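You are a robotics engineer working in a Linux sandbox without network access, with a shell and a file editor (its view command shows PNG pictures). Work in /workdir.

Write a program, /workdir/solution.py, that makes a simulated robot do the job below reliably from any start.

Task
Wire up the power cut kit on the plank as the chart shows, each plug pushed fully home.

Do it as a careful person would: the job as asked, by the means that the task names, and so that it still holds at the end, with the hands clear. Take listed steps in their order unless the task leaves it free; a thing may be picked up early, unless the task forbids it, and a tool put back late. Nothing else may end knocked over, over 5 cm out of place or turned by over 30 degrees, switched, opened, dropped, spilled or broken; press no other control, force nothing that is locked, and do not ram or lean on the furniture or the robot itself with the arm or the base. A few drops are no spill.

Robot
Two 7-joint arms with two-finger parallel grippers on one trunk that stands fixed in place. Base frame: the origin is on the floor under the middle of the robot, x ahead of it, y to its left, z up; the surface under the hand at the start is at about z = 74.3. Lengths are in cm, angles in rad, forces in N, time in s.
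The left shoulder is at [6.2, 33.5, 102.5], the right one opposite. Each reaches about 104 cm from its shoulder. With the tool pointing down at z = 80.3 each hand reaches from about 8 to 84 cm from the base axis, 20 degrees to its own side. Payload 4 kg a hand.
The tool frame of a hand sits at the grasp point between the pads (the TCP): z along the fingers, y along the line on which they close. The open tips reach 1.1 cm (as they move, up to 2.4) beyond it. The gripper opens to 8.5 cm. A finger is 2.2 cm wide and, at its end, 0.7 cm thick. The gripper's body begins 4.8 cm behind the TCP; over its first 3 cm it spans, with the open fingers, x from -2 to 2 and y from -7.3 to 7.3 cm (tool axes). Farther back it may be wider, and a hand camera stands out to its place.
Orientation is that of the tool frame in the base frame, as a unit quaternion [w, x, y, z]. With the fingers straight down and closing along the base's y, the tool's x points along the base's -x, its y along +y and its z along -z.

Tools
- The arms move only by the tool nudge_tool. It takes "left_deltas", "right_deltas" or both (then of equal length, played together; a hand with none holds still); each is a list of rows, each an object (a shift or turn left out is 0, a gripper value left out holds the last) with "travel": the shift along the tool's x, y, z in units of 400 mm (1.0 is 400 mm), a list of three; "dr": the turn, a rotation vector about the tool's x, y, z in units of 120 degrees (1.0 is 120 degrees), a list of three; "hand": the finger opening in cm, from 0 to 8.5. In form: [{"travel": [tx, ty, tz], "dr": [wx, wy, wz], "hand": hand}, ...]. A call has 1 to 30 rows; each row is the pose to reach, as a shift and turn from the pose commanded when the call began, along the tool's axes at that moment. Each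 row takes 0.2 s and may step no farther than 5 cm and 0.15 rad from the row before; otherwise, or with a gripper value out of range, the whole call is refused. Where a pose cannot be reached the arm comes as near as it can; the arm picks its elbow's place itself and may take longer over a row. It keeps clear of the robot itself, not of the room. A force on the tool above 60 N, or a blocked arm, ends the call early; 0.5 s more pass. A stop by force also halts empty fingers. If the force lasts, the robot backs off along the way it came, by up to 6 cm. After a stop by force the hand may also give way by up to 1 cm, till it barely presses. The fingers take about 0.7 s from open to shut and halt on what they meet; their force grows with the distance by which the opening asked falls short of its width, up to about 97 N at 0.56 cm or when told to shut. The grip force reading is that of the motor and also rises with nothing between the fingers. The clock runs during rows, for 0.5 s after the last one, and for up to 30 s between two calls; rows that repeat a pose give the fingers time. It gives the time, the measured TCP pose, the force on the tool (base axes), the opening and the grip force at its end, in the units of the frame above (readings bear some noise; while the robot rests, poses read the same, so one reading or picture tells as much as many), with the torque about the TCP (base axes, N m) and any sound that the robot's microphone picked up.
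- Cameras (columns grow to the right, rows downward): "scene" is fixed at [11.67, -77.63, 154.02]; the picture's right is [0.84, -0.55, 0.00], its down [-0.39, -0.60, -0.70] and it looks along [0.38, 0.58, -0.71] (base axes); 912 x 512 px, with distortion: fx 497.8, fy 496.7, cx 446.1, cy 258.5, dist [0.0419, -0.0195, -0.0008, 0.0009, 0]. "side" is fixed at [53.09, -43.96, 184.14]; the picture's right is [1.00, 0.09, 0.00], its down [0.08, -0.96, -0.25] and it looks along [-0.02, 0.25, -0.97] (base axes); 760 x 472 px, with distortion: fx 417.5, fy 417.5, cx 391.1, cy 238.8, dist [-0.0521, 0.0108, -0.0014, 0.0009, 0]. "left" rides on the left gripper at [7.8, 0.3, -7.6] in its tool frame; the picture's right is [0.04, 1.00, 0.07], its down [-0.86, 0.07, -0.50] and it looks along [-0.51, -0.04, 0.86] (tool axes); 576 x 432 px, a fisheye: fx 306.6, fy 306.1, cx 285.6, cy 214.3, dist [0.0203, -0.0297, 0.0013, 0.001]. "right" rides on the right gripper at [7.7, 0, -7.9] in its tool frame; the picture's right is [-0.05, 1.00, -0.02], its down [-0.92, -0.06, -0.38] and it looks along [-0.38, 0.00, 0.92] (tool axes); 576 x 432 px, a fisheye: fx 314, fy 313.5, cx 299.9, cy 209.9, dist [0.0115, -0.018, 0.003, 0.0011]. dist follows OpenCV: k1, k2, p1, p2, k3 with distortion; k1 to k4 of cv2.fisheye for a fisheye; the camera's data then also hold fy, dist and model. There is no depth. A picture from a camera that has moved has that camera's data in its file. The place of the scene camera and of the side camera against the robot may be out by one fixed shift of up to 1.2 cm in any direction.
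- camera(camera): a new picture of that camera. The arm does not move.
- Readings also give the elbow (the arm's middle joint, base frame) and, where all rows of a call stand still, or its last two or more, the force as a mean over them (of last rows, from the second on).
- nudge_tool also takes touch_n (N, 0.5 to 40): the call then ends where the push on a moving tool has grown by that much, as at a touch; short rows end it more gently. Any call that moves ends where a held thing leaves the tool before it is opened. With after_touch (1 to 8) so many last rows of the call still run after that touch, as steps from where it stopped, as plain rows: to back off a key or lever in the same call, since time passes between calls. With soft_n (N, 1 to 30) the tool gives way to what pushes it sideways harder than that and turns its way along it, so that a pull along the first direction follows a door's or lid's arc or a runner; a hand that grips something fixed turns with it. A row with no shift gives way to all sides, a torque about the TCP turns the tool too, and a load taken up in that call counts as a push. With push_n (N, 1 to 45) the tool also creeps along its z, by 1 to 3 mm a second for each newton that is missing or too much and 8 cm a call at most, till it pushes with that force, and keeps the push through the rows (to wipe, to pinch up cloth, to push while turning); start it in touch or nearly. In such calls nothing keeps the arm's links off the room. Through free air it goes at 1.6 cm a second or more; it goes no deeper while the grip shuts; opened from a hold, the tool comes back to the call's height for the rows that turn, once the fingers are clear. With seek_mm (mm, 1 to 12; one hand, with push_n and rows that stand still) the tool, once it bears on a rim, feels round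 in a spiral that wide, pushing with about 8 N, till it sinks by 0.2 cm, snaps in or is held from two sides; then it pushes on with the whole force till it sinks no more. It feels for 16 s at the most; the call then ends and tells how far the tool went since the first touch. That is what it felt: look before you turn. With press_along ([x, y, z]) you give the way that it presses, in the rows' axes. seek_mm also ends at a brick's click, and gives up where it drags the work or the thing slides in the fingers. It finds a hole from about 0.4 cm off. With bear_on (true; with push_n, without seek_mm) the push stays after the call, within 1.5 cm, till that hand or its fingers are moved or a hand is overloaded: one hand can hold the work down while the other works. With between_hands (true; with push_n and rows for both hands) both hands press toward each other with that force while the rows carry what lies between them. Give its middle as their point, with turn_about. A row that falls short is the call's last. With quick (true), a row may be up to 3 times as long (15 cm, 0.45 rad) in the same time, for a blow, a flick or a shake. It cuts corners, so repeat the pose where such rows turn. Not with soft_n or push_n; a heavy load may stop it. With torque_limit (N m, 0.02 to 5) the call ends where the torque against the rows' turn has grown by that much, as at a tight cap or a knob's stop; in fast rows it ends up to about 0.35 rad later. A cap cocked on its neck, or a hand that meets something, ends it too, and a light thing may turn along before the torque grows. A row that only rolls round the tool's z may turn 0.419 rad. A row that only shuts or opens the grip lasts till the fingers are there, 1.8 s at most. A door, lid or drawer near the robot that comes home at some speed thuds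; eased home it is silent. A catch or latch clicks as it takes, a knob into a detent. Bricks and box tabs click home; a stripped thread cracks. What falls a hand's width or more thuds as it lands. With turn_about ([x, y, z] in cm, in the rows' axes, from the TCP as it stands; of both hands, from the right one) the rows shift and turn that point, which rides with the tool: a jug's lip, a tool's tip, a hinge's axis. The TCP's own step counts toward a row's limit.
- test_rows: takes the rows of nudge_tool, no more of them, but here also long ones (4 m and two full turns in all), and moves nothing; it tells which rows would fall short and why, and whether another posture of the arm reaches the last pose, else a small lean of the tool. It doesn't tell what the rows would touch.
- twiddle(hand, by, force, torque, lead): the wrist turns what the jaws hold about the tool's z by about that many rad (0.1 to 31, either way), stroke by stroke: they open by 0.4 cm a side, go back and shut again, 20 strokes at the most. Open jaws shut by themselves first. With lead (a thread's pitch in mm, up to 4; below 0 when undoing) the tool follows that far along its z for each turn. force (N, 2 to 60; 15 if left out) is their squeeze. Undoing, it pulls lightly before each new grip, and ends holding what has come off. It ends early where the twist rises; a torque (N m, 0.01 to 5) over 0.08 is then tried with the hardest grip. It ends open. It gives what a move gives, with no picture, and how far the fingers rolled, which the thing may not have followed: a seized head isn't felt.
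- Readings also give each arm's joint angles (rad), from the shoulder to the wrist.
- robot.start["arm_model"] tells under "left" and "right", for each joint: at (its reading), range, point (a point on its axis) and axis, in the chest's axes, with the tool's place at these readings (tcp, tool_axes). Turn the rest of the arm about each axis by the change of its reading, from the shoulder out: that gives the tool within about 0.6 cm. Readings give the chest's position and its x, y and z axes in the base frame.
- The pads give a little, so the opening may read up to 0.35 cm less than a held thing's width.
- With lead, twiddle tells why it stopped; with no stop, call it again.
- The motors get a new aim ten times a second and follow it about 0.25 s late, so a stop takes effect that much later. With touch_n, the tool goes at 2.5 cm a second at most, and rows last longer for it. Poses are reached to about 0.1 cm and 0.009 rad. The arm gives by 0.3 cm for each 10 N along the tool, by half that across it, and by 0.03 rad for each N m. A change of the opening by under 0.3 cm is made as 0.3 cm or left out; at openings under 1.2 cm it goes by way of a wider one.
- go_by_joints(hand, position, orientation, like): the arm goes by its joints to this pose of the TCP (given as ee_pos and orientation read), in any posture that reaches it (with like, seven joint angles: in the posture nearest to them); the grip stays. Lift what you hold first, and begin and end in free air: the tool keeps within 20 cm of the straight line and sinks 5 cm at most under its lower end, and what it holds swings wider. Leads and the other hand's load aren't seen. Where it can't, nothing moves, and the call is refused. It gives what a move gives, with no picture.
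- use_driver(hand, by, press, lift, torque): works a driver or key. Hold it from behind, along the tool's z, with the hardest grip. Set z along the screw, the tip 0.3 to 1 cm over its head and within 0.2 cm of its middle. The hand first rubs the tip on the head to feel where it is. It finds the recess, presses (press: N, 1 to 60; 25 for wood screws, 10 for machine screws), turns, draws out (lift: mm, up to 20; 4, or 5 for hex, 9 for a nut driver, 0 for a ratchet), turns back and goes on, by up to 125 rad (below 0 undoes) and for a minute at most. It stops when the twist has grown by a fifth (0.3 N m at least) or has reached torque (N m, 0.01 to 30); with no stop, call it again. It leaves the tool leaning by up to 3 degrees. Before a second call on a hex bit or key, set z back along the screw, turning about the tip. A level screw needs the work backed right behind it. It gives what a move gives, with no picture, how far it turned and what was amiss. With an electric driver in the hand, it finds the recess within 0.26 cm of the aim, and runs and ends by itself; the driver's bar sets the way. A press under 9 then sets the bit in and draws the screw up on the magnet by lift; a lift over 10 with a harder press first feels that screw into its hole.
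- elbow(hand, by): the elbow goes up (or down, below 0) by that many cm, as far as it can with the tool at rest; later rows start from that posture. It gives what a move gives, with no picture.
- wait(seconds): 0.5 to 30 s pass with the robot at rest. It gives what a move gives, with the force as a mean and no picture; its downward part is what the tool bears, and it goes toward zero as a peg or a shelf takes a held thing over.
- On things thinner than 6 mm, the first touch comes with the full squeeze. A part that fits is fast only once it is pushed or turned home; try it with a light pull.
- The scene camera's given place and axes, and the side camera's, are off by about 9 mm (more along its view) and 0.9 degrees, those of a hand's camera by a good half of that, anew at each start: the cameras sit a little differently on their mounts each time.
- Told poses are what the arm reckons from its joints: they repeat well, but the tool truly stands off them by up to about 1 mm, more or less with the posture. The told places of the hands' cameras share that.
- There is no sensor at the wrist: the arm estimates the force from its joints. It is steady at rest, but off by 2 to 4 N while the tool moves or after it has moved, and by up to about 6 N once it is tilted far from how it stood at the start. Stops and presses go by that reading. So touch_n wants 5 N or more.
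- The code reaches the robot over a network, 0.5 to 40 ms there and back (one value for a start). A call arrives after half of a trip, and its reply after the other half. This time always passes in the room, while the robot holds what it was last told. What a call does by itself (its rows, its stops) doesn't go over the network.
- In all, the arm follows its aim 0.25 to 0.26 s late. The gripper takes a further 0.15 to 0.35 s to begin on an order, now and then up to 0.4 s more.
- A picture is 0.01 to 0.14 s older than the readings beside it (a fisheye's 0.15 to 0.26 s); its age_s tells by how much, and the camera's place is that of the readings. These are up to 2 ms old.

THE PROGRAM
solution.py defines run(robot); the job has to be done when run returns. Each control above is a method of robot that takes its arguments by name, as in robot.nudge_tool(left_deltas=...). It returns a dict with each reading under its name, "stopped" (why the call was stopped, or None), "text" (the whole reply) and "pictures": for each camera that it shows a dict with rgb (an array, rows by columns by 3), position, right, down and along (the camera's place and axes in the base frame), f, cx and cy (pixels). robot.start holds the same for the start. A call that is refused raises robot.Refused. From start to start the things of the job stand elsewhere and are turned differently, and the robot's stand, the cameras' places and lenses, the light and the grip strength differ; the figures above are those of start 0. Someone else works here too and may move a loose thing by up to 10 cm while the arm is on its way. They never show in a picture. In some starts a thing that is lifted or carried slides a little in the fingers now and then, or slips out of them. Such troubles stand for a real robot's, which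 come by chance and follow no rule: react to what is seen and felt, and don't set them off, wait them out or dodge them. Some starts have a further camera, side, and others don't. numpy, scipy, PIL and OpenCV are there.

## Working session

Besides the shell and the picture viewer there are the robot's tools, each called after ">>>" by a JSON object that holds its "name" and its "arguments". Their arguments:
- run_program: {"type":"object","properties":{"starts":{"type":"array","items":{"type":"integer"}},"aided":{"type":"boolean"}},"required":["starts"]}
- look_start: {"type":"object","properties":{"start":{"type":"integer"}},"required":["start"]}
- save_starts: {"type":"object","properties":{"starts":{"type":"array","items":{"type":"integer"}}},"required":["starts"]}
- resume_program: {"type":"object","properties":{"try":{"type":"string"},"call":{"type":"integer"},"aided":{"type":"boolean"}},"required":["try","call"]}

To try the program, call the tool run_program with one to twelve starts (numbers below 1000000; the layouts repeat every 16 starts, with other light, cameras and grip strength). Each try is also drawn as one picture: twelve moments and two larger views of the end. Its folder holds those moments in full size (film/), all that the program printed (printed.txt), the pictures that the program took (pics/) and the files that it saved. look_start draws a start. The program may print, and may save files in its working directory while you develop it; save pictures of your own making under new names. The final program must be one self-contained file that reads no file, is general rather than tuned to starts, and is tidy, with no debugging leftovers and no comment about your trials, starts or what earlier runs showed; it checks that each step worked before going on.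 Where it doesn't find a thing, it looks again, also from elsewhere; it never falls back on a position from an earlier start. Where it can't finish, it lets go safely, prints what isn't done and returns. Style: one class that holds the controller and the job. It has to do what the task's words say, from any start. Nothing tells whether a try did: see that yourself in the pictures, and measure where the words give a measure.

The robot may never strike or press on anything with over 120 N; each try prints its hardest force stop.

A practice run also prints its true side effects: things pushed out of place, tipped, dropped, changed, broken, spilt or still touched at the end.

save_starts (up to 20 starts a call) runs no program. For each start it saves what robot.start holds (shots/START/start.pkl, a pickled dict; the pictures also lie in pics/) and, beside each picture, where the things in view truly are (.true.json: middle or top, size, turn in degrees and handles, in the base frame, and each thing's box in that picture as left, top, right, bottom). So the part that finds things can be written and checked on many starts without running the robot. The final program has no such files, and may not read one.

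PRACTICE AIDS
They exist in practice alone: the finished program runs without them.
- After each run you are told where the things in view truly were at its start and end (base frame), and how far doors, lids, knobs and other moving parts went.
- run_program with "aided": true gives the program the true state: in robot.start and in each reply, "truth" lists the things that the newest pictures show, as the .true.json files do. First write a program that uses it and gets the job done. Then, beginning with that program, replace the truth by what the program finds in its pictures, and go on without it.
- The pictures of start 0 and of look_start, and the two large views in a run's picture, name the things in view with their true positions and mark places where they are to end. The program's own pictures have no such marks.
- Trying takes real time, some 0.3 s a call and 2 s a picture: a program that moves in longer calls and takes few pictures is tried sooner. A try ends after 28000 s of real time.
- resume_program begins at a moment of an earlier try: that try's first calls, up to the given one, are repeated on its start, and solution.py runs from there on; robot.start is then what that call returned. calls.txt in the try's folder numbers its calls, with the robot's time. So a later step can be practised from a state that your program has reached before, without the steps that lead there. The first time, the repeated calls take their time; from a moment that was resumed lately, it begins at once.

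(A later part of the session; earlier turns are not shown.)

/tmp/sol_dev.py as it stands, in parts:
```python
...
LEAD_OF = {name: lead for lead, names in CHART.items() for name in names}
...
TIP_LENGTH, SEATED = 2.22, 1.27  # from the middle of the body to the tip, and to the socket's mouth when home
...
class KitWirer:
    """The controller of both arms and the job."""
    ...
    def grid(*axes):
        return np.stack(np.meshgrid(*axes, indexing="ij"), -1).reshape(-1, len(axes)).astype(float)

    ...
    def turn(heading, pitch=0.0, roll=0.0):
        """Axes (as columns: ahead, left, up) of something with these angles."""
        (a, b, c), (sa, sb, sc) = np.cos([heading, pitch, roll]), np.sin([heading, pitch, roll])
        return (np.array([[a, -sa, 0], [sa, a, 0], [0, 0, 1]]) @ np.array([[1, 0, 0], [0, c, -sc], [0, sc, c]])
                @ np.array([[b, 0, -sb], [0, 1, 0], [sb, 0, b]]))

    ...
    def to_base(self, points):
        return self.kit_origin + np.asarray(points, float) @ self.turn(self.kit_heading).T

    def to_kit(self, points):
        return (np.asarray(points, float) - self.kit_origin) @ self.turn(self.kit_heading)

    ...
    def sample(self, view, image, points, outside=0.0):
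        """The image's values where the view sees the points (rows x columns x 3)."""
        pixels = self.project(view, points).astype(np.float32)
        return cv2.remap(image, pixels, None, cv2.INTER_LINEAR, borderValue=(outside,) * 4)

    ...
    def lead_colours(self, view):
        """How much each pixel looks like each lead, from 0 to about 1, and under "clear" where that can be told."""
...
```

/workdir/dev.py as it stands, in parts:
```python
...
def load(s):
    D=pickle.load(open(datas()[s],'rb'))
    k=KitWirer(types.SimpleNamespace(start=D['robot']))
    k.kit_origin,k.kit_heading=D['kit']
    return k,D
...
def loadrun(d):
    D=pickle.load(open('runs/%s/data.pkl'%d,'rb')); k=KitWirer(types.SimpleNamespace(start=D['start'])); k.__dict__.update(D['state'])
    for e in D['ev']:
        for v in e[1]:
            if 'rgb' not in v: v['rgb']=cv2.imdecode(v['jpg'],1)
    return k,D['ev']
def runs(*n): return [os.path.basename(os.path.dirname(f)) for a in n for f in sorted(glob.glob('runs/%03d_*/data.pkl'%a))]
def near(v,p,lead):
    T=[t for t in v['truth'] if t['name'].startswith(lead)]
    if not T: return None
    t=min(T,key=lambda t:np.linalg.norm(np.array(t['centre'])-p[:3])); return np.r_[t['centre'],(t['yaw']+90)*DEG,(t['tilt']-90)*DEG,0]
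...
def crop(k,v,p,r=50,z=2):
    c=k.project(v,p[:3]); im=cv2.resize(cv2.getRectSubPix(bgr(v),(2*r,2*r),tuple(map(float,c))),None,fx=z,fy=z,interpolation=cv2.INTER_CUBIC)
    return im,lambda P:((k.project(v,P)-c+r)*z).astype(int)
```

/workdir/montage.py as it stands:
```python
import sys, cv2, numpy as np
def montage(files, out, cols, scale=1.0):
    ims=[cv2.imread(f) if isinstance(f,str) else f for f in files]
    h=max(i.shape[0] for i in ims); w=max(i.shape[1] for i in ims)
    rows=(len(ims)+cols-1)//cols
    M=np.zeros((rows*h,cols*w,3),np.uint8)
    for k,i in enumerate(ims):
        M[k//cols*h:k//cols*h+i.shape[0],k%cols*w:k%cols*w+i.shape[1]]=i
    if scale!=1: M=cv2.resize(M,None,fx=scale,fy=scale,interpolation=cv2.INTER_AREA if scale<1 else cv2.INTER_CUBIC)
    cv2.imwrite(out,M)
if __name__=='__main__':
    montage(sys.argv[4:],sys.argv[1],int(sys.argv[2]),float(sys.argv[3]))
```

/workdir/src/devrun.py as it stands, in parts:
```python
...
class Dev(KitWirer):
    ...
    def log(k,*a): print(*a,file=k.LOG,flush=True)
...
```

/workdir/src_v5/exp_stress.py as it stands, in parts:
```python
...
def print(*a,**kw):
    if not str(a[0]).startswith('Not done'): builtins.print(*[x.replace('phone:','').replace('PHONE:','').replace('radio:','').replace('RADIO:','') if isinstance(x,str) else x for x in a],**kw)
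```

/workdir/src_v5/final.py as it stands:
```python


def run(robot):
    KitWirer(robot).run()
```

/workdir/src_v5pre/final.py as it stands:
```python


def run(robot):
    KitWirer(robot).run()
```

```bash
cd /workdir; cat src/[0-9]*.py src/final.py > /tmp/f.py; awk 'length>120' /tmp/f.py; python3 -m pyflakes /tmp/f.py 2>&1 | head; cat src/[0-9]*.py src/devrun.py > solution.py; python3 -c "import solution"; rm -rf src_v6; cp -r src src_v6
```

```text
python3.13: No module named pyflakes
```

>>> {"name": "run_program", "arguments": {"starts": [134,125,136,137,150,151,164,166]}}

```text
start 134: the program ran to its end; ended at 1920 s after 1057 calls; force stops 0; side effects: none; picture: runs/057_start134/film.png
truly, at the start (base frame, cm): red lead middle [53.2, 37.1, 75.1]; red plug middle [56.1, 26.4, 75.4], turned -137.0 degrees; red plug middle [65.8, 30.5, 75.4], turned -117.0 degrees; black lead middle [48.3, 37.9, 75.1]; black plug middle [44.5, 29.0, 75.2], turned 175.0 degrees; black plug middle [46.1, 28.0, 75.6], turned 151.0 degrees; yellow lead middle [48.1, 12.2, 75.0]; yellow plug middle [53.8, 19.9, 75.2], turned -10.0 degrees; yellow plug middle [58.1, 14.6, 75.2], turned -70.0 degrees; green lead middle [54.7, -21.1, 75.1]; green plug middle [57.7, -32.6, 75.4], turned -169.0 degrees; green plug middle [56.0, -31.9, 75.4], turned -176.0 degrees; blue lead middle [63.8, -15.0, 75.0]; blue plug middle [53.9, -5.6, 75.4], turned 31.0 degrees; blue plug middle [64.8, -2.0, 75.4], turned 60.0 degrees
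truly, at the end (base frame, cm): red lead middle [59.3, 30.4, 77.7]; red plug middle [68.1, 17.7, 79.5], turned -90.0 degrees; red plug middle [67.6, 46.0, 79.5], turned -87.0 degrees; black lead middle [61.4, 25.3, 78.9]; black plug middle [68.1, 13.1, 79.5], turned 90.0 degrees; black plug middle [67.8, 32.7, 79.5], turned -89.0 degrees; yellow lead middle [60.5, -1.4, 77.1]; yellow plug middle [68.2, 8.5, 79.5], turned -88.0 degrees; yellow plug middle [68.6, -10.9, 79.5], turned -89.0 degrees; green lead middle [62.8, -8.2, 78.8]; green plug middle [68.7, -21.4, 79.5], turned -91.0 degrees; green plug middle [68.3, 4.0, 79.5], turned -89.0 degrees; blue lead middle [64.8, -14.9, 78.3]; blue plug middle [68.4, -0.6, 79.5], turned 91.0 degrees; blue plug middle [68.9, -31.4, 79.5], turned -89.0 degrees
 solar:(kit)carryX( the force on ), bluel:(kit)take0.3/1.2, solar:(spread) solar:01. RADIO:(brink)take1.5/0.0, PANEL:01. RADIO:(brink) phone:0. PHONE:0. radio:<over>take0.9/0.5, radio:(edge) radio:<over>0. RADIO:<over>0. bluel:01. LAMP2:01. LAMP1:(spread) LAMP1:(crowd) LAMP1:(crowd)take0.5/0.3, LAMP1:(spread) green:01. LAMP1:01. 2350

start 125: the program ran to its end; ended at 1785 s after 922 calls; force stops 1, the hardest at 60 N; side effects: none; picture: runs/057_start125/film.png
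truly, at the start (base frame, cm): red lead middle [58.0, 14.9, 74.8]; red plug middle [57.3, 1.9, 75.2], turned 171.0 degrees; red plug middle [63.1, 5.1, 75.2], turned -137.0 degrees; black lead middle [64.5, 33.1, 74.8]; black plug middle [54.5, 32.5, 75.1], turned 75.0 degrees; black plug middle [57.1, 29.3, 75.1], turned 72.0 degrees; yellow lead middle [49.9, -11.8, 74.8]; yellow plug middle [44.1, -4.3, 75.1], turned 9.0 degrees; yellow plug middle [51.7, -0.3, 75.1], turned 0.0 degrees; green lead middle [56.8, -39.5, 75.2]; green plug middle [49.1, -44.1, 75.2], turned 144.0 degrees; green plug middle [52.9, -53.3, 75.2], turned 155.0 degrees; blue lead middle [61.4, -30.3, 77.5]; blue plug middle [55.8, -21.5, 75.2], turned 27.0 degrees; blue plug middle [57.5, -17.6, 75.2], turned 36.0 degrees
truly, at the end (base frame, cm): red lead middle [63.7, 22.0, 76.7]; red plug middle [69.9, 6.2, 79.1], turned -101.0 degrees; red plug middle [75.3, 34.5, 79.1], turned -100.0 degrees; black lead middle [64.9, 11.3, 76.9]; black plug middle [69.0, 1.9, 79.1], turned -101.0 degrees; black plug middle [72.6, 21.2, 79.2], turned -100.0 degrees; yellow lead middle [58.4, -10.1, 77.0]; yellow plug middle [68.2, -2.3, 79.1], turned -101.0 degrees; yellow plug middle [64.6, -21.4, 79.1], turned -101.0 degrees; green lead middle [58.2, -16.9, 77.8]; green plug middle [62.5, -31.8, 79.1], turned 79.0 degrees; green plug middle [67.4, -6.6, 79.1], turned -101.0 degrees; blue lead middle [61.0, -27.6, 76.9]; blue plug middle [66.6, -10.8, 79.1], turned -100.0 degrees; blue plug middle [60.6, -41.5, 79.2], turned -103.0 degrees
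Not done: the blue lead is not home in the socket blue lamp.
 solar:0. PANEL:01. bluel:(kit) bluel:0. LAMP2:0. LAMP1:0[blk]1. green:0. phone:0. PHONE:0[blk]1[STOP in row 11 (right hand): the force on the tool passed its limit at 60 N (]2FAIL,aside0.00, PHONE:(kit)take0.1/0.0, PHONE:(kit) PHONE:0[blk]1. radio:(crowd) radio:0. RADIO:(reach) RADIO:0.AGAIN0.44,012[STOP in row 7 (right hand): the held thing left the tool; the commanded pose ]3 2069

start 136: the program ran to its end; ended at 1241 s after 702 calls; force stops 0; side effects: none; picture: runs/057_start136/film.png
truly, at the start (base frame, cm): red lead middle [63.4, 25.0, 75.3]; red plug middle [58.0, 18.3, 75.4], turned 178.0 degrees; red plug middle [58.0, 13.1, 75.5], turned -163.0 degrees; black lead middle [46.1, 39.3, 75.0]; black plug middle [42.8, 28.4, 75.2], turned 174.0 degrees; black plug middle [55.5, 33.3, 75.2], turned -120.0 degrees; yellow lead middle [54.9, -4.3, 75.2]; yellow plug middle [51.0, 5.0, 75.2], turned 11.0 degrees; yellow plug middle [55.4, 5.7, 75.2], turned 7.0 degrees; green lead middle [42.6, -17.0, 74.8]; green plug middle [51.3, -24.6, 75.4], turned -119.0 degrees; green plug middle [53.7, -20.4, 75.4], turned -109.0 degrees; blue lead middle [60.2, -11.0, 75.2]; blue plug middle [60.6, 1.6, 75.4], turned -11.0 degrees; blue plug middle [64.9, 1.2, 75.4], turned -12.0 degrees
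truly, at the end (base frame, cm): red lead middle [67.6, 36.3, 77.3]; red plug middle [70.2, 49.0, 79.3], turned -90.0 degrees; red plug middle [70.5, 20.1, 79.3], turned -90.0 degrees; black lead middle [62.2, 25.6, 77.2]; black plug middle [70.5, 15.8, 79.3], turned -90.0 degrees; black plug middle [70.3, 35.4, 79.3], turned -89.0 degrees; yellow lead middle [62.5, 1.4, 77.1]; yellow plug middle [70.6, 11.5, 79.3], turned -89.0 degrees; yellow plug middle [70.8, -8.0, 79.3], turned -91.0 degrees; green lead middle [64.6, -6.5, 77.8]; green plug middle [70.6, 7.1, 79.3], turned -88.0 degrees; green plug middle [70.8, -18.5, 79.3], turned 170.0 degrees; blue lead middle [63.1, -14.5, 76.7]; blue plug middle [70.7, 2.8, 79.3], turned -88.0 degrees; blue plug middle [70.9, -28.5, 79.3], turned -90.0 degrees
 RADIO:(brink) bluel:0. LAMP2:0. LAMP1:0. green:(crowd) green:0. phone:0. PHONE:0. solar:0. PANEL:0. radio:0. RADIO:0. 1451

start 137: the program ran to its end; ended at 1330 s after 721 calls; force stops 0; side effects: none; picture: runs/057_start137/film.png
truly, at the start (base frame, cm): red lead middle [58.3, 12.3, 73.7]; red plug middle [50.6, 2.2, 74.0], turned 163.0 degrees; red plug middle [56.3, 0.4, 74.0], turned 147.0 degrees; black lead middle [46.3, 24.3, 73.8]; black plug middle [49.4, 17.7, 74.0], turned -167.0 degrees; black plug middle [47.0, 13.2, 73.9], turned -155.0 degrees; yellow lead middle [56.8, -15.1, 73.7]; yellow plug middle [53.0, -5.8, 73.9], turned 10.0 degrees; yellow plug middle [57.3, -5.1, 73.9], turned 10.0 degrees; green lead middle [56.7, -33.2, 73.9]; green plug middle [51.0, -44.6, 74.0], turned 153.0 degrees; green plug middle [57.9, -41.8, 74.0], turned 116.0 degrees; blue lead middle [54.1, -32.7, 73.7]; blue plug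 middle [57.4, -20.2, 74.1], turned -25.0 degrees; blue plug middle [61.5, -22.1, 74.0], turned -25.0 degrees
truly, at the end (base frame, cm): red lead middle [62.6, 19.4, 75.5]; red plug middle [69.8, 4.0, 78.0], turned -99.0 degrees; red plug middle [73.5, 32.5, 78.0], turned -96.0 degrees; black lead middle [64.3, 10.0, 78.0]; black plug middle [69.2, -0.4, 78.0], turned 82.0 degrees; black plug middle [71.6, 19.1, 78.0], turned -96.0 degrees; yellow lead middle [59.2, -13.4, 75.8]; yellow plug middle [68.6, -4.7, 77.9], turned -96.0 degrees; yellow plug middle [66.1, -23.9, 78.0], turned -98.0 degrees; green lead middle [57.6, -21.1, 75.7]; green plug middle [64.7, -34.4, 77.9], turned -97.0 degrees; green plug middle [68.1, -8.9, 78.0], turned -97.0 degrees; blue lead middle [57.7, -27.7, 75.3]; blue plug middle [67.5, -13.2, 77.9], turned -97.0 degrees; blue plug middle [63.4, -44.3, 78.0], turned -98.0 degrees
 solar:0. PANEL:0. radio:0. RADIO:(crowd)take0.7/0.3,carryX(the force on t), RADIO:0. bluel:0. LAMP2:(crowd) LAMP2:0. phone:0. PHONE:0. LAMP1:0. green:0. 1505

start 150: the program ran to its end; ended at 1901 s after 1058 calls; force stops 0; side effects: none; picture: runs/057_start150/film.png
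truly, at the start (base frame, cm): red lead middle [54.0, 35.8, 75.1]; red plug middle [56.8, 26.1, 75.4], turned -129.0 degrees; red plug middle [65.1, 26.6, 75.4], turned -135.0 degrees; black lead middle [46.7, 37.7, 75.1]; black plug middle [44.6, 28.7, 75.2], turned -169.0 degrees; black plug middle [48.4, 27.0, 75.6], turned 170.0 degrees; yellow lead middle [48.2, 12.4, 75.0]; yellow plug middle [53.6, 19.8, 75.2], turned -3.0 degrees; yellow plug middle [58.2, 14.5, 75.2], turned -75.0 degrees; green lead middle [54.8, -21.1, 75.1]; green plug middle [57.6, -32.6, 75.4], turned -173.0 degrees; green plug middle [56.0, -31.9, 75.4], turned -176.0 degrees; blue lead middle [63.8, -15.1, 75.0]; blue plug middle [54.2, -5.7, 75.4], turned 18.0 degrees; blue plug middle [64.8, -2.1, 75.4], turned 66.0 degrees
truly, at the end (base frame, cm): red lead middle [58.5, 31.7, 77.0]; red plug middle [68.1, 17.7, 79.5], turned -90.0 degrees; red plug middle [67.6, 46.0, 79.5], turned -88.0 degrees; black lead middle [59.7, 22.6, 77.2]; black plug middle [68.1, 13.1, 79.5], turned -89.0 degrees; black plug middle [67.8, 32.6, 79.5], turned -88.0 degrees; yellow lead middle [60.3, -0.8, 77.3]; yellow plug middle [68.2, 8.5, 79.5], turned -87.0 degrees; yellow plug middle [68.5, -10.9, 79.4], turned -90.0 degrees; green lead middle [59.8, -8.8, 77.0]; green plug middle [68.8, -21.4, 79.5], turned -90.0 degrees; green plug middle [68.3, 4.0, 79.5], turned -89.0 degrees; blue lead middle [59.2, -15.6, 76.9]; blue plug middle [68.4, -0.6, 79.5], turned -88.0 degrees; blue plug middle [68.9, -31.4, 79.5], turned -90.0 degrees
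 solar:0. PANEL:0. bluel:(kit)take0.3/1.2, phone:0. PHONE:0. radio:anew1.89>1.95,aside1.95, radio:0. RADIO:0. LAMP1:(spread) LAMP1:(crowd) bluel:(spread) bluel:(crowd)carryX( the force on ), bluel:(spread) LAMP2:0. bluel:(crowd)take0.3/1.2, bluel:0. LAMP1:0000FAIL,aside1.24,carryX(: the force on), green:0. LAMP1:0.AGAIN0.33,012 2371

start 151: the program ran to its end; ended at 1569 s after 837 calls; force stops 0; side effects: none; picture: runs/057_start151/film.png
truly, at the start (base frame, cm): red lead middle [58.1, 41.6, 75.2]; red plug middle [54.0, 37.3, 75.6], turned 173.0 degrees; red plug middle [56.7, 27.8, 75.6], turned -145.0 degrees; black lead middle [35.5, 41.7, 75.0]; black plug middle [40.1, 31.9, 75.4], turned -121.0 degrees; black plug middle [44.8, 37.9, 75.4], turned -140.0 degrees; yellow lead middle [46.1, 4.5, 75.4]; yellow plug middle [41.0, 13.0, 75.4], turned 23.0 degrees; yellow plug middle [45.5, 14.8, 75.4], turned 11.0 degrees; green lead middle [54.5, -17.3, 75.2]; green plug middle [49.0, -29.2, 75.6], turned 137.0 degrees; green plug middle [55.4, -25.3, 75.6], turned 121.0 degrees; blue lead middle [50.7, 4.3, 75.2]; blue plug middle [49.4, 17.5, 75.6], turned 4.0 degrees; blue plug middle [54.1, 16.5, 75.6], turned -11.0 degrees
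truly, at the end (base frame, cm): red lead middle [57.5, 40.6, 78.0]; red plug middle [63.1, 55.7, 79.6], turned -83.0 degrees; red plug middle [66.2, 27.2, 79.6], turned -84.0 degrees; black lead middle [57.3, 31.9, 77.7]; black plug middle [66.7, 22.8, 79.6], turned -84.0 degrees; black plug middle [64.5, 42.3, 79.6], turned -83.0 degrees; yellow lead middle [60.0, 7.9, 77.5]; yellow plug middle [67.1, 18.4, 79.6], turned -83.0 degrees; yellow plug middle [69.3, -0.9, 79.6], turned -86.0 degrees; green lead middle [60.3, 0.0, 77.3]; green plug middle [70.4, -11.4, 79.6], turned -84.0 degrees; green plug middle [67.6, 14.1, 79.6], turned -83.0 degrees; blue lead middle [60.4, -6.8, 77.3]; blue plug middle [68.1, 9.7, 79.6], turned -84.0 degrees; blue plug middle [71.4, -21.3, 79.6], turned -84.0 degrees
 phone:0. RADIO:(brink) PHONE:0. LAMP1:(reach) LAMP1:0. green:0. bluel:0. LAMP2:0. solar:(crowd) solar:0123FAIL,aside1.20, radio:0. RADIO:0. solar:0. PANEL:(kit) PANEL:0. 1832

start 164: the program ran to its end; ended at 1347 s after 709 calls; force stops 0; side effects: none; picture: runs/057_start164/film.png
truly, at the start (base frame, cm): red lead middle [55.7, 25.4, 73.7]; red plug middle [54.9, 13.0, 74.0], turned -173.0 degrees; red plug middle [59.3, 13.5, 74.0], turned -173.0 degrees; black lead middle [50.0, 25.1, 73.7]; black plug middle [44.3, 16.6, 73.8], turned 153.0 degrees; black plug middle [48.1, 15.3, 73.8], turned 160.0 degrees; yellow lead middle [58.2, -14.3, 73.7]; yellow plug middle [60.8, -6.3, 73.8], turned 12.0 degrees; yellow plug middle [57.6, -4.2, 73.8], turned -9.0 degrees; green lead middle [56.8, -38.5, 74.1]; green plug middle [48.5, -42.9, 74.2], turned 129.0 degrees; green plug middle [52.4, -50.5, 74.0], turned 168.0 degrees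; blue lead middle [59.5, -31.5, 73.7]; blue plug middle [51.4, -21.8, 74.0], turned 60.0 degrees; blue plug middle [64.1, -17.8, 74.0], turned -16.0 degrees
truly, at the end (base frame, cm): red lead middle [59.7, 20.7, 75.5]; red plug middle [69.1, 6.7, 78.0], turned -89.0 degrees; red plug middle [68.4, 35.1, 78.0], turned -87.0 degrees; black lead middle [62.8, 12.4, 76.1]; black plug middle [69.2, 2.2, 78.0], turned 91.0 degrees; black plug middle [68.7, 21.7, 78.0], turned -88.0 degrees; yellow lead middle [64.3, -12.2, 76.7]; yellow plug middle [69.4, -2.3, 78.1], turned -88.0 degrees; yellow plug middle [69.9, -21.7, 78.1], turned -90.0 degrees; green lead middle [62.0, -21.1, 75.8]; green plug middle [70.2, -32.3, 78.1], turned -89.0 degrees; green plug middle [69.5, -6.8, 78.0], turned -88.0 degrees; blue lead middle [61.6, -26.3, 75.4]; blue plug middle [69.6, -11.3, 78.0], turned -88.0 degrees; blue plug middle [70.5, -42.2, 78.0], turned -90.0 degrees
 RADIO:(brink) bluel:0. LAMP2:01. phone:take0.2/1.7,0. PHONE:0101[blk]2[blk]3[blk]. LAMP1:0. green:0. solar:0. PANEL:0. radio:0. RADIO:0. 1634

start 166: the program ran to its end; ended at 1583 s after 890 calls; force stops 0; side effects: none; picture: runs/057_start166/film.png
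truly, at the start (base frame, cm): red lead middle [49.8, 36.7, 75.1]; red plug middle [55.4, 25.7, 75.4], turned -142.0 degrees; red plug middle [61.5, 30.7, 75.4], turned -130.0 degrees; black lead middle [53.0, 43.4, 75.8]; black plug middle [46.1, 29.3, 75.2], turned 159.0 degrees; black plug middle [66.4, 47.8, 75.5], turned 63.0 degrees; yellow lead middle [48.2, 12.4, 75.0]; yellow plug middle [53.8, 19.9, 75.2], turned -7.0 degrees; yellow plug middle [58.2, 14.6, 75.2], turned -72.0 degrees; green lead middle [54.7, -21.1, 75.1]; green plug middle [57.6, -32.6, 75.4], turned -170.0 degrees; green plug middle [56.0, -31.9, 75.4], turned -176.0 degrees; blue lead middle [63.8, -15.0, 75.0]; blue plug middle [53.9, -5.6, 75.4], turned 26.0 degrees; blue plug middle [64.8, -2.0, 75.4], turned 63.0 degrees
truly, at the end (base frame, cm): red lead middle [62.3, 32.6, 77.6]; red plug middle [68.1, 17.7, 79.5], turned -90.0 degrees; red plug middle [67.6, 46.0, 79.4], turned -89.0 degrees; black lead middle [59.7, 23.4, 77.8]; black plug middle [67.8, 32.6, 79.5], turned -88.0 degrees; black plug middle [68.2, 13.1, 79.5], turned -89.0 degrees; yellow lead middle [60.7, -2.5, 77.2]; yellow plug middle [68.2, 8.5, 79.5], turned -88.0 degrees; yellow plug middle [68.6, -10.9, 79.5], turned -89.0 degrees; green lead middle [59.7, -8.9, 76.8]; green plug middle [68.8, -21.4, 79.5], turned -89.0 degrees; green plug middle [68.3, 4.0, 79.5], turned -88.0 degrees; blue lead middle [63.0, -14.3, 78.2]; blue plug middle [68.4, -0.6, 79.4], turned 91.0 degrees; blue plug middle [68.9, -31.4, 79.5], turned -89.0 degrees
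 bluel:(kit)take0.2/1.2, phone:0. PHONE:01. solar:01. PANEL:01. radio:(kit)take0.4/0.0, radio:01. RADIO:(kit) RADIO:<over>0. bluel:01. LAMP2:01. LAMP1:(spread) LAMP1:(crowd) LAMP1:(crowd) LAMP1:01. green:01. 1919
```

```bash
cd /workdir; cat > lg.sh <<'E'
#!/bin/bash
sed -n "$2p" runs/$1/log.txt | sed -E 's/ +/ /g; s/stopped in row [0-9]+ \([a-z]+ hand\): //; s/nudge //; s/; the comm.* J/ J/; s/\[ /[/g; s/ \]/]/g' | cut -c1-170; echo
E
chmod +x lg.sh; grep -n -E "=====|SEAT" runs/057_start125/log.txt | cut -c1-60 | tr '\n' ';' | sed -E 's/ +/ /g'; grep -o "blue plug middle[^;]*" runs/052_start125/*.txt | tail -2
```

```text
30:===== 0 solar panel 1.3 [ -7.65 6.35 0.6 -37.5 0.;61:SEAT solar panel -0.08 None;67:===== 1 PANEL 1.3 [-13.8 7.7 0.6 -90. 0. 0. ];102:SEAT PANEL -0.06 None;108:===== 2 blue lamp 1.33 [ -8.7 -17.05 0.6 135. 0.;130:===== 3 blue lamp 1.32 [-14.55 -22. 0.6 142.5 0.;164:SEAT blue lamp -0.08 None;170:===== 4 LAMP 2 1.32 [ -9.9 -21.25 0.6 120. 0. ;202:SEAT LAMP 2 0.02 None;208:===== 5 LAMP 1 1.28 [ -6.45 -52.15 0.6 -105. ;245:SEAT LAMP 1 -0.04 None;251:===== 6 green lamp 1.22 [-13.05 -35.35 0.6 -90. 0;286:SEAT green lamp -0.06 None;292:===== 7 phone dock 1.26 [-17.85 -1. 0.49 105. 0;327:SEAT phone dock 0.03 None;333:===== 8 PHONES 1.27 [-24.45 -6.1 0.49 112.5 0. ;376:SEAT PHONES None None;382:===== 9 PHONES 1.11 [-2.85 -3.25 0.49 37.5 0. 0. ;404:===== 10 PHONES 1.12 [-3. -3.55 0.49 45. 0. 0. ;425:===== 11 PHONES 1.3 [-11.85 -12.25 0.49 37.5 0. ;462:SEAT PHONES 0.05 None;468:===== 12 radio 1.16 [ -13.65 25.1 0.49 -150. ;494:===== 13 radio 1.16 [ -17.25 14.6 0.49 -105. ;528:SEAT radio -0.07 None;534:===== 14 RADIO 1.23 [-26.25 31.25 0.49 150. 0. ;555:===== 15 RADIO 1.32 [-22.35 36.05 0.49 105. 0. ;585:SEAT RADIO -0.09 None;588:SEAT solar panel -0.08 None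;591:SEAT radio -0.09 None;594:SEAT PANEL -0.06 None;597:SEAT RADIO -0.07 None;601:SEAT PHONES 0.07 None;604:SEAT LAMP 1 0.0 None;607:SEAT LAMP 2 0.0 None;610:SEAT phone dock 0.05 None;613:SEAT green lamp -0.02 None;616:SEAT blue lamp 0.44 None;644:SEAT blue lamp 0.48 None;
```

```bash
cd /workdir; ./lg.sh 057_start125 148,164; ./lg.sh 057_start125 614,645; cat > t40.py <<'E'
from dev import *
import sys
k,ev=loadrun(sys.argv[1]); ims=[]
for e in ev:
    if e[0]=='seat' and e[2] in sys.argv[2].split(','):
        for v in e[1]:
            im,_=crop(k,v,k.socket[e[2]]+k.turn(k.kit_heading)@[-1.5,0,0],60,3); cv2.putText(im,'%s %s'%(e[2],e[3] and round(e[3],2)),(2,20),0,.6,(0,255,255),1); ims.append(im)
montage(ims,'v/a.png',4)
E
python3 t40.py 057_start125 'blue lamp'
```

```text
 r [-2.5 -39.94 6.67 0.04 33.02 -0.04] [1. 2.4 1.] 1.15 452.8 J [-0.8 1. -1. 2.1 -1.2 -0.8 1.4]
 r [-2.33 -39.97 6.8 -0.12 30.86 0.04] [-26.6 4.7 0.6] 1.15 456.5 27 J [-0.8 0.9 -1. 2. -1.3 -0.7 1.5]
ROCK 27 [1.29 0.01 0.21]
 r [-2.42 -39.98 6.68 -0.04 32.53 0.06] [-3.1 3.6 1.3] 1.15 457.2 J [-0.8 0.9 -1. 2.1 -1.2 -0.7 1.5]
 r [-2.45 -39.97 6.66 -0.04 32.89 0.1] [1.1 3.5 1.9] 1.15 458.0 J [-0.8 0.9 -1. 2.1 -1.2 -0.7 1.4]
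 r [-2.4 -40.04 6.69 -0.04 32.89 0.1] [1.4 2.5 1.9] 2.16 459.1 J [-0.8 0.9 -1. 2.1 -1.2 -0.7 1.4]
 r [-4.57 -40.03 11.06 -0.05 33.04 0.11] [2. 0.5 0.4] 2.16 461.6 J [-0.8 0.8 -1.1 2.1 -1.3 -0.7 1.5]
 r [-4.56 -40.06 16.06 0.07 33.01 0.07] [0.9 1.4 -0.8] 2.95 464.1 J [-0.9 0.7 -1.1 2.1 -1.6 -0.7 1.7]
 r [-8.42 -36.91 14.06 -0.1 12.04 -15.21] [2.4 -0.2 1.9] 8.52 465.7 J [-0.5 0.8 -1.1 1.8 -2. -1.2 2.]
 r [-24.44 -50.5 33.95 10.47 0.12 -0.23] [2.4 0.2 1.1] 8.52 468.0 J [-1.5 0.7 -1.8 1.7 -2.5 -1.7 2.8]
 go_by r [-24.44 -50.5 33.95 10.47 0.12 -0.23] [2.4 0.2 1.1] 8.52 468.0 refused: it found no way there; nothing moved J [-1.5 0.7 -1.8 1.7 -2.5 -1.7 2.8]
 r [-5.44 -32.5 42.04 10.89 59.85 0.35] [1.5 1.8 0.4] 8.52 470.4 J [-1.6 0.4 -1.9 2. -1.7 -0.5 1.9]
 go_by r [-5.3 -32.57 42.01 10.76 60.16 -0.1] [2.5 2. -0.5] 8.52 476.2 J [0. -0.1 0. 2.1 -0.1 0.1 0.1]
 r [-24.34 -50.47 34. 11.04 0.11 -0.11] [1.7 1.5 1.7] 8.52 478.7 J [-0.1 0. 0.4 1.7 -0. 1.4 0.5]
 r [-8.38 -36.97 14.06 -0. 12.14 -15.21] [1. 1.4 1.3] 8.52 481.6 J [0.3 0.5 0.3 1.8 0.2 0.7 -0.4]
 r [-8.44 -42.18 14.25 0.2 12.08 15.17] [0.7 0.4 1.6] 8.52 484.5 J [-0.5 0.5 -0.1 1.8 -0.4 0.7 0.4]
SEAT blue lamp -0.08 None

 r [-8.43 -36.92 14.1 -0.12 12.16 -15.2] [1.5 0.8 1.3] 8.47 1715.2 J [-0.1 0.5 -0.3 1.8 0.6 0.8 -0.8]
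 r [-8.4 -42.17 14.35 0.05 11.97 14.94] [0.6 -0.5 0.4] 8.47 1718.0 J [-0.9 0.6 -0.7 1.8 0.1 0.7 -0.]
SEAT blue lamp 0.44 None
 r [-5.04 -39.95 11.12 0.21 30.04 -0.12] [0.8 0.4 1.] 2.83 1721.1 J [-0.1 0.5 0. 2.1 0.4 0. -0.5]
 r [-3.02 -39.95 6.63 0.21 30.04 -0.12] [0.7 0.1 2.3] 2.83 1723.6 J [-0.1 0.6 0.1 2.1 0.4 -0.1 -0.5]
 r [-3.04 -39.92 6.67 0.24 30.03 -0.01] [0.8 1. 1.8] 1.13 1726.0 J [-0.1 0.6 0.1 2.1 0.4 -0.1 -0.5]
 elbow r [-3.05 -39.91 6.71 0.28 30.13 0.11] [-0.6 2.3 2.5] 1.2 1729.4 J [0.5 0.9 1. 2.1 1.3 -0.7 -1.6]
 r [-3.16 -39.9 6.55 0.03 33.16 -0.02] [0.4 1.1 3.1] 1.15 1730.2 J [0.6 0.9 1.1 2.2 1.2 -0.7 -1.5]
 r [-2.99 -39.95 6.7 0.21 31.34 -0.] [-16.8 5.5 3.3] 1.15 1733.9 18 J [0.5 0.8 1. 2.1 1.3 -0.6 -1.5]
ROCK 18 [0.62 0.05 0.15]
 r [-3.03 -39.93 6.69 0.17 32.32 -0.02] [-2.6 0.5 0.1] 1.15 1734.7 J [0.5 0.8 1. 2.1 1.2 -0.6 -1.5]
 r [-3.05 -39.92 6.66 0.18 32.79 0.02] [-0.5 0.9 3.2] 1.15 1735.4 J [0.5 0.8 1. 2.1 1.2 -0.7 -1.5]
 r [-2.86 -39.92 6.78 0.01 30.79 -0.36] [-25.2 6. 0.] 1.15 1739.1 27 J [0.4 0.8 0.9 2.1 1.3 -0.5 -1.5]
ROCK 27 [0.73 0.06 0.19]
 r [-2.93 -39.92 6.7 -0.17 32.47 -0.39] [-6.1 0.3 3.8] 1.15 1739.8 J [0.5 0.8 0.9 2.1 1.2 -0.6 -1.4]
 r [-2.96 -39.91 6.68 -0.14 32.92 -0.23] [1.3 -1.1 2.3] 1.15 1740.5 J [0.5 0.8 0.9 2.1 1.2 -0.6 -1.4]
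 r [-2.63 -39.91 6.86 0.37 29.84 -0.42] [-33.6 6.1 2.3] 1.15 1744.2 36 J [0.3 0.7 0.7 2.1 1.4 -0.4 -1.5]
ROCK 36 [0.93 0.08 0.22]
 r [-2.76 -39.92 6.82 0.18 31.96 -0.06] [-9.6 1.3 2.5] 1.2 1745.0 J [0.4 0.7 0.7 2.1 1.2 -0.4 -1.4]
 r [-2.8 -39.91 6.79 0.2 32.67 0.12] [-1. 0. 2.] 1.2 1745.7 J [0.4 0.7 0.8 2.1 1.1 -0.5 -1.3]
 r [-2.5 -39.81 6.94 -1.39 27.1 1.29] [-1.2 1.3 1.4] 1.2 1747.5 44 the held thing left the tool J [0.2 0.7 0.5 2. 1.6 -0.3 -1.8]
ROCK 44 [0.94 0.15 0.13]
 r [-2.37 -39.87 6.91 -1.28 26.96 1.25] [0.4 0.7 1.2] 2.21 1748.5 J [0.2 0.7 0.6 2. 1.7 -0.3 -1.8]
 r [-4.29 -39.87 11.47 -1.28 26.96 1.25] [0.7 0.2 0.2] 2.21 1751.0 J [0.4 0.6 0.7 2. 1.9 -0.4 -2.1]
 r [-4.24 -39.87 15.98 -1.28 26.96 1.25] [0.4 0.3 0.1] 3.0 1753.3 J [0.5 0.5 0.9 2. 2.1 -0.5 -2.3]
 r [-8.36 -36.96 14.03 -0.14 12.08 -15.45] [1.5 -0.4 2.2] 8.47 1754.8 J [0.8 0.8 1.2 1.8 2.5 -0.8 -2.7]
 r [-24.37 -50.39 34.03 10.7 0.11 -0.11] [1.6 -1.3 0.6] 8.47 1757.2 J [0.9 0.3 1.7 1.7 2.8 -1.5 -2.3]
 go_by r [-24.4 -50.45 33.97 10.82 0.34 0.11] [2. -1. 1.2] 8.47 1774.6 J [-0.5 0. -0.1 1.7 0. 1.4 0.5]
 r [-8.51 -37. 14.03 0.06 11.88 -15.01] [2.2 1.2 1.1] 8.47 1777.5 J [0.1 0.5 0. 1.8 0.5 0.7 -0.6]
 r [-8.46 -42.09 14.25 -0.04 11.92 15.29] [0.4 -0.4 0.8] 8.47 1781.1 J [-0.7 0.5 -0.4 1.8 -0.1 0.6 0.2]
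SEAT blue lamp 0.48 None
 r [-24.44 -50.32 34.05 10.7 0.11 -0.23] [2. -0.7 0.9] 8.47 1784.7 J [-0.8 0.1 -0.4 1.7 0. 1.4 0.4]
```

View /workdir/v/a.png

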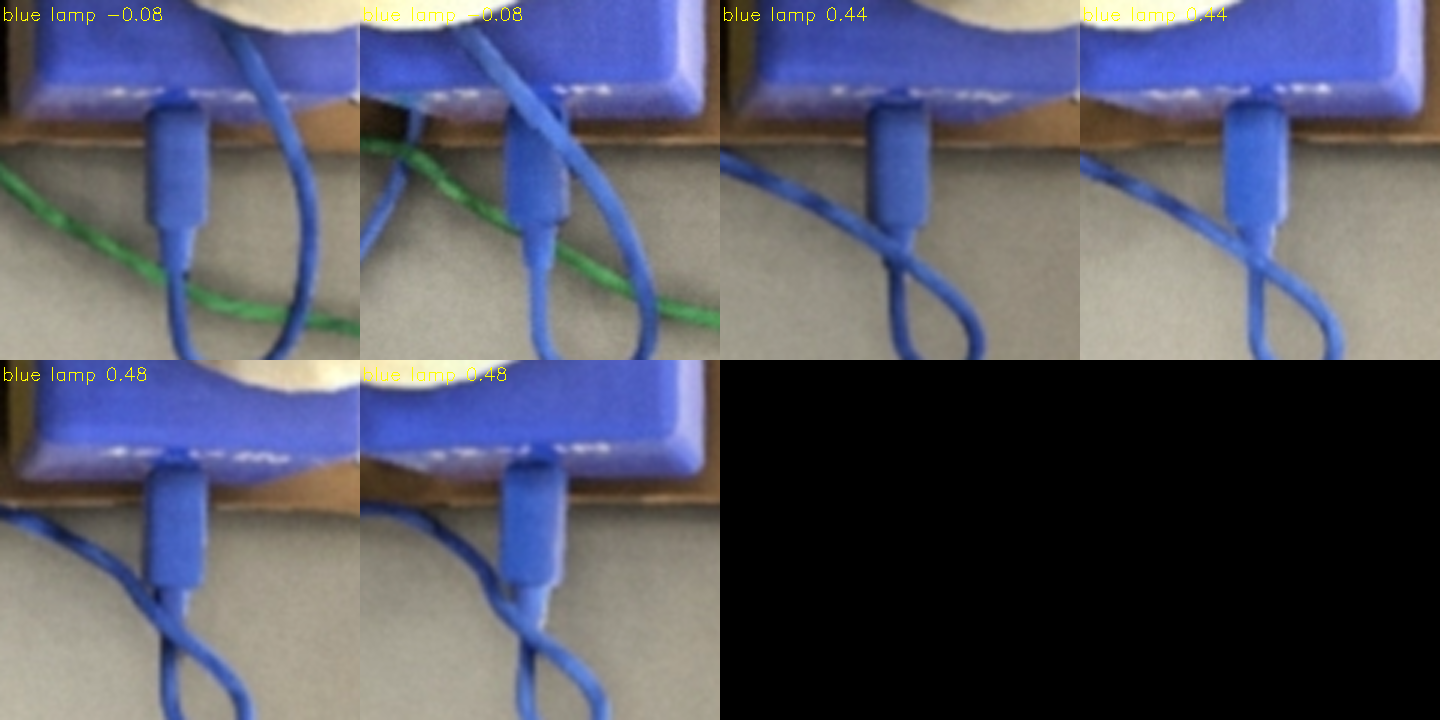

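```bash
cd /workdir; cat > t41.py <<'E'
from dev import *
import sys
def gaps(k,name,views):
    lead=LEAD_OF[name]; x,y,z=k.to_kit(k.socket[name])
    out, across = np.arange(1.3, 4.5, 0.02), np.linspace(-1, 1, 100)
    points = k.to_base(k.grid(x - out, y + across, [z])).reshape(len(out), -1, 3)
    return np.min([k.sample(view, k.lead_colours(view)[lead], points) for view in views], 0)
R=[]
for run in runs(39,46,47,52,53,57):
    D=pickle.load(open('runs/%s/data.pkl'%run,'rb')); k=KitWirer(types.SimpleNamespace(start=D['start'])); k.__dict__.update(D['state'])
    for e in D['ev']:
        if e[0]=='seat' and e[3] is not None and len(e[1])==2:
            V=[dict(v,rgb=cv2.imdecode(v['jpg'],1)) for v in e[1]]
            t=near(V[1],k.socket[e[2]],LEAD_OF[e[2]])
            R.append((run,e[2],e[3],None if t is None else -((t[:3]-k.socket[e[2]])@k.turn(k.kit_heading))[0]-SEATED,gaps(k,e[2],V)))
pickle.dump(R,open('/tmp/gaps.pkl','wb')); print(len(R))
E
timeout 570 python3 t41.py; cat > t42.py <<'E'
from dev import *
R=pickle.load(open('/tmp/gaps.pkl','rb'))
out, across = np.arange(1.3, 4.5, 0.02), np.linspace(-1, 1, 100); on_body=out<2.1
def old(c,lead):
    body = c[on_body][:, np.abs(across) < 0.3]; w=(c>np.median(body)/2).sum(1)
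    return min(out[~on_body&(w<.75*np.median(w[on_body]))],default=out[-1])-SEATED-KitWirer.body(lead)[0]
def new(c,lead,f=.14):
    body = c[on_body][:, np.abs(across) < 0.3]; h=(c>np.median(body)/2).reshape(len(out),2,-1).sum(2); m=np.median(h[on_body],0)
    return min(out[~on_body&((m-h).max(1)>f*m.sum())],default=out[-1])-SEATED-KitWirer.body(lead)[0]
for f in (.125,.15,.17):
    d=np.array([new(r[4],LEAD_OF[r[1]],f)-old(r[4],LEAD_OF[r[1]]) for r in R]); print(f,np.percentile(d,[0,1,5,50,95,99,100]))
    for r,x in zip(R,d):
        if abs(x)>.09: print('  ',r[0],r[1],round(old(r[4],LEAD_OF[r[1]]),2),round(new(r[4],LEAD_OF[r[1]],f),2),r[3])
E
python3 t42.py
```

```text
658
0.125 [-0.56 -0.11 -0.06 -0.02  0.    0.    0.02]
   046_start135 blue lamp 0.1 0.0 None
   052_start125 green lamp 0.0 -0.14 None
   052_start125 blue lamp -0.18 -0.3 None
   052_start143 LAMP 2 0.16 0.06 None
   053_start130 radio 0.11 -0.11 None
   053_start130 solar panel 0.16 0.04 None
   053_start133 PANEL 0.0 -0.1 None
   057_start125 blue lamp 0.44 -0.08 None
   057_start125 blue lamp 0.48 -0.08 None
   057_start164 PANEL 0.06 -0.08 None
0.15 [-0.52 -0.06 -0.02  0.    0.02  0.04  0.06]
   053_start130 solar panel 0.16 0.06 None
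   057_start125 blue lamp 0.44 -0.04 None
   057_start125 blue lamp 0.48 -0.04 None
   057_start164 PANEL 0.06 -0.04 None
0.17 [-0.5  -0.03  0.    0.02  0.06  0.08  0.12]
   052_start124 solar panel -0.06 0.04 None
   052_start124 LAMP 1 -0.06 0.04 None
   052_start125 blue lamp 0.0 0.12 None
   052_start54 blue lamp 0.04 0.14 None
   057_start125 blue lamp 0.44 -0.02 None
   057_start125 blue lamp 0.48 -0.02 None
```

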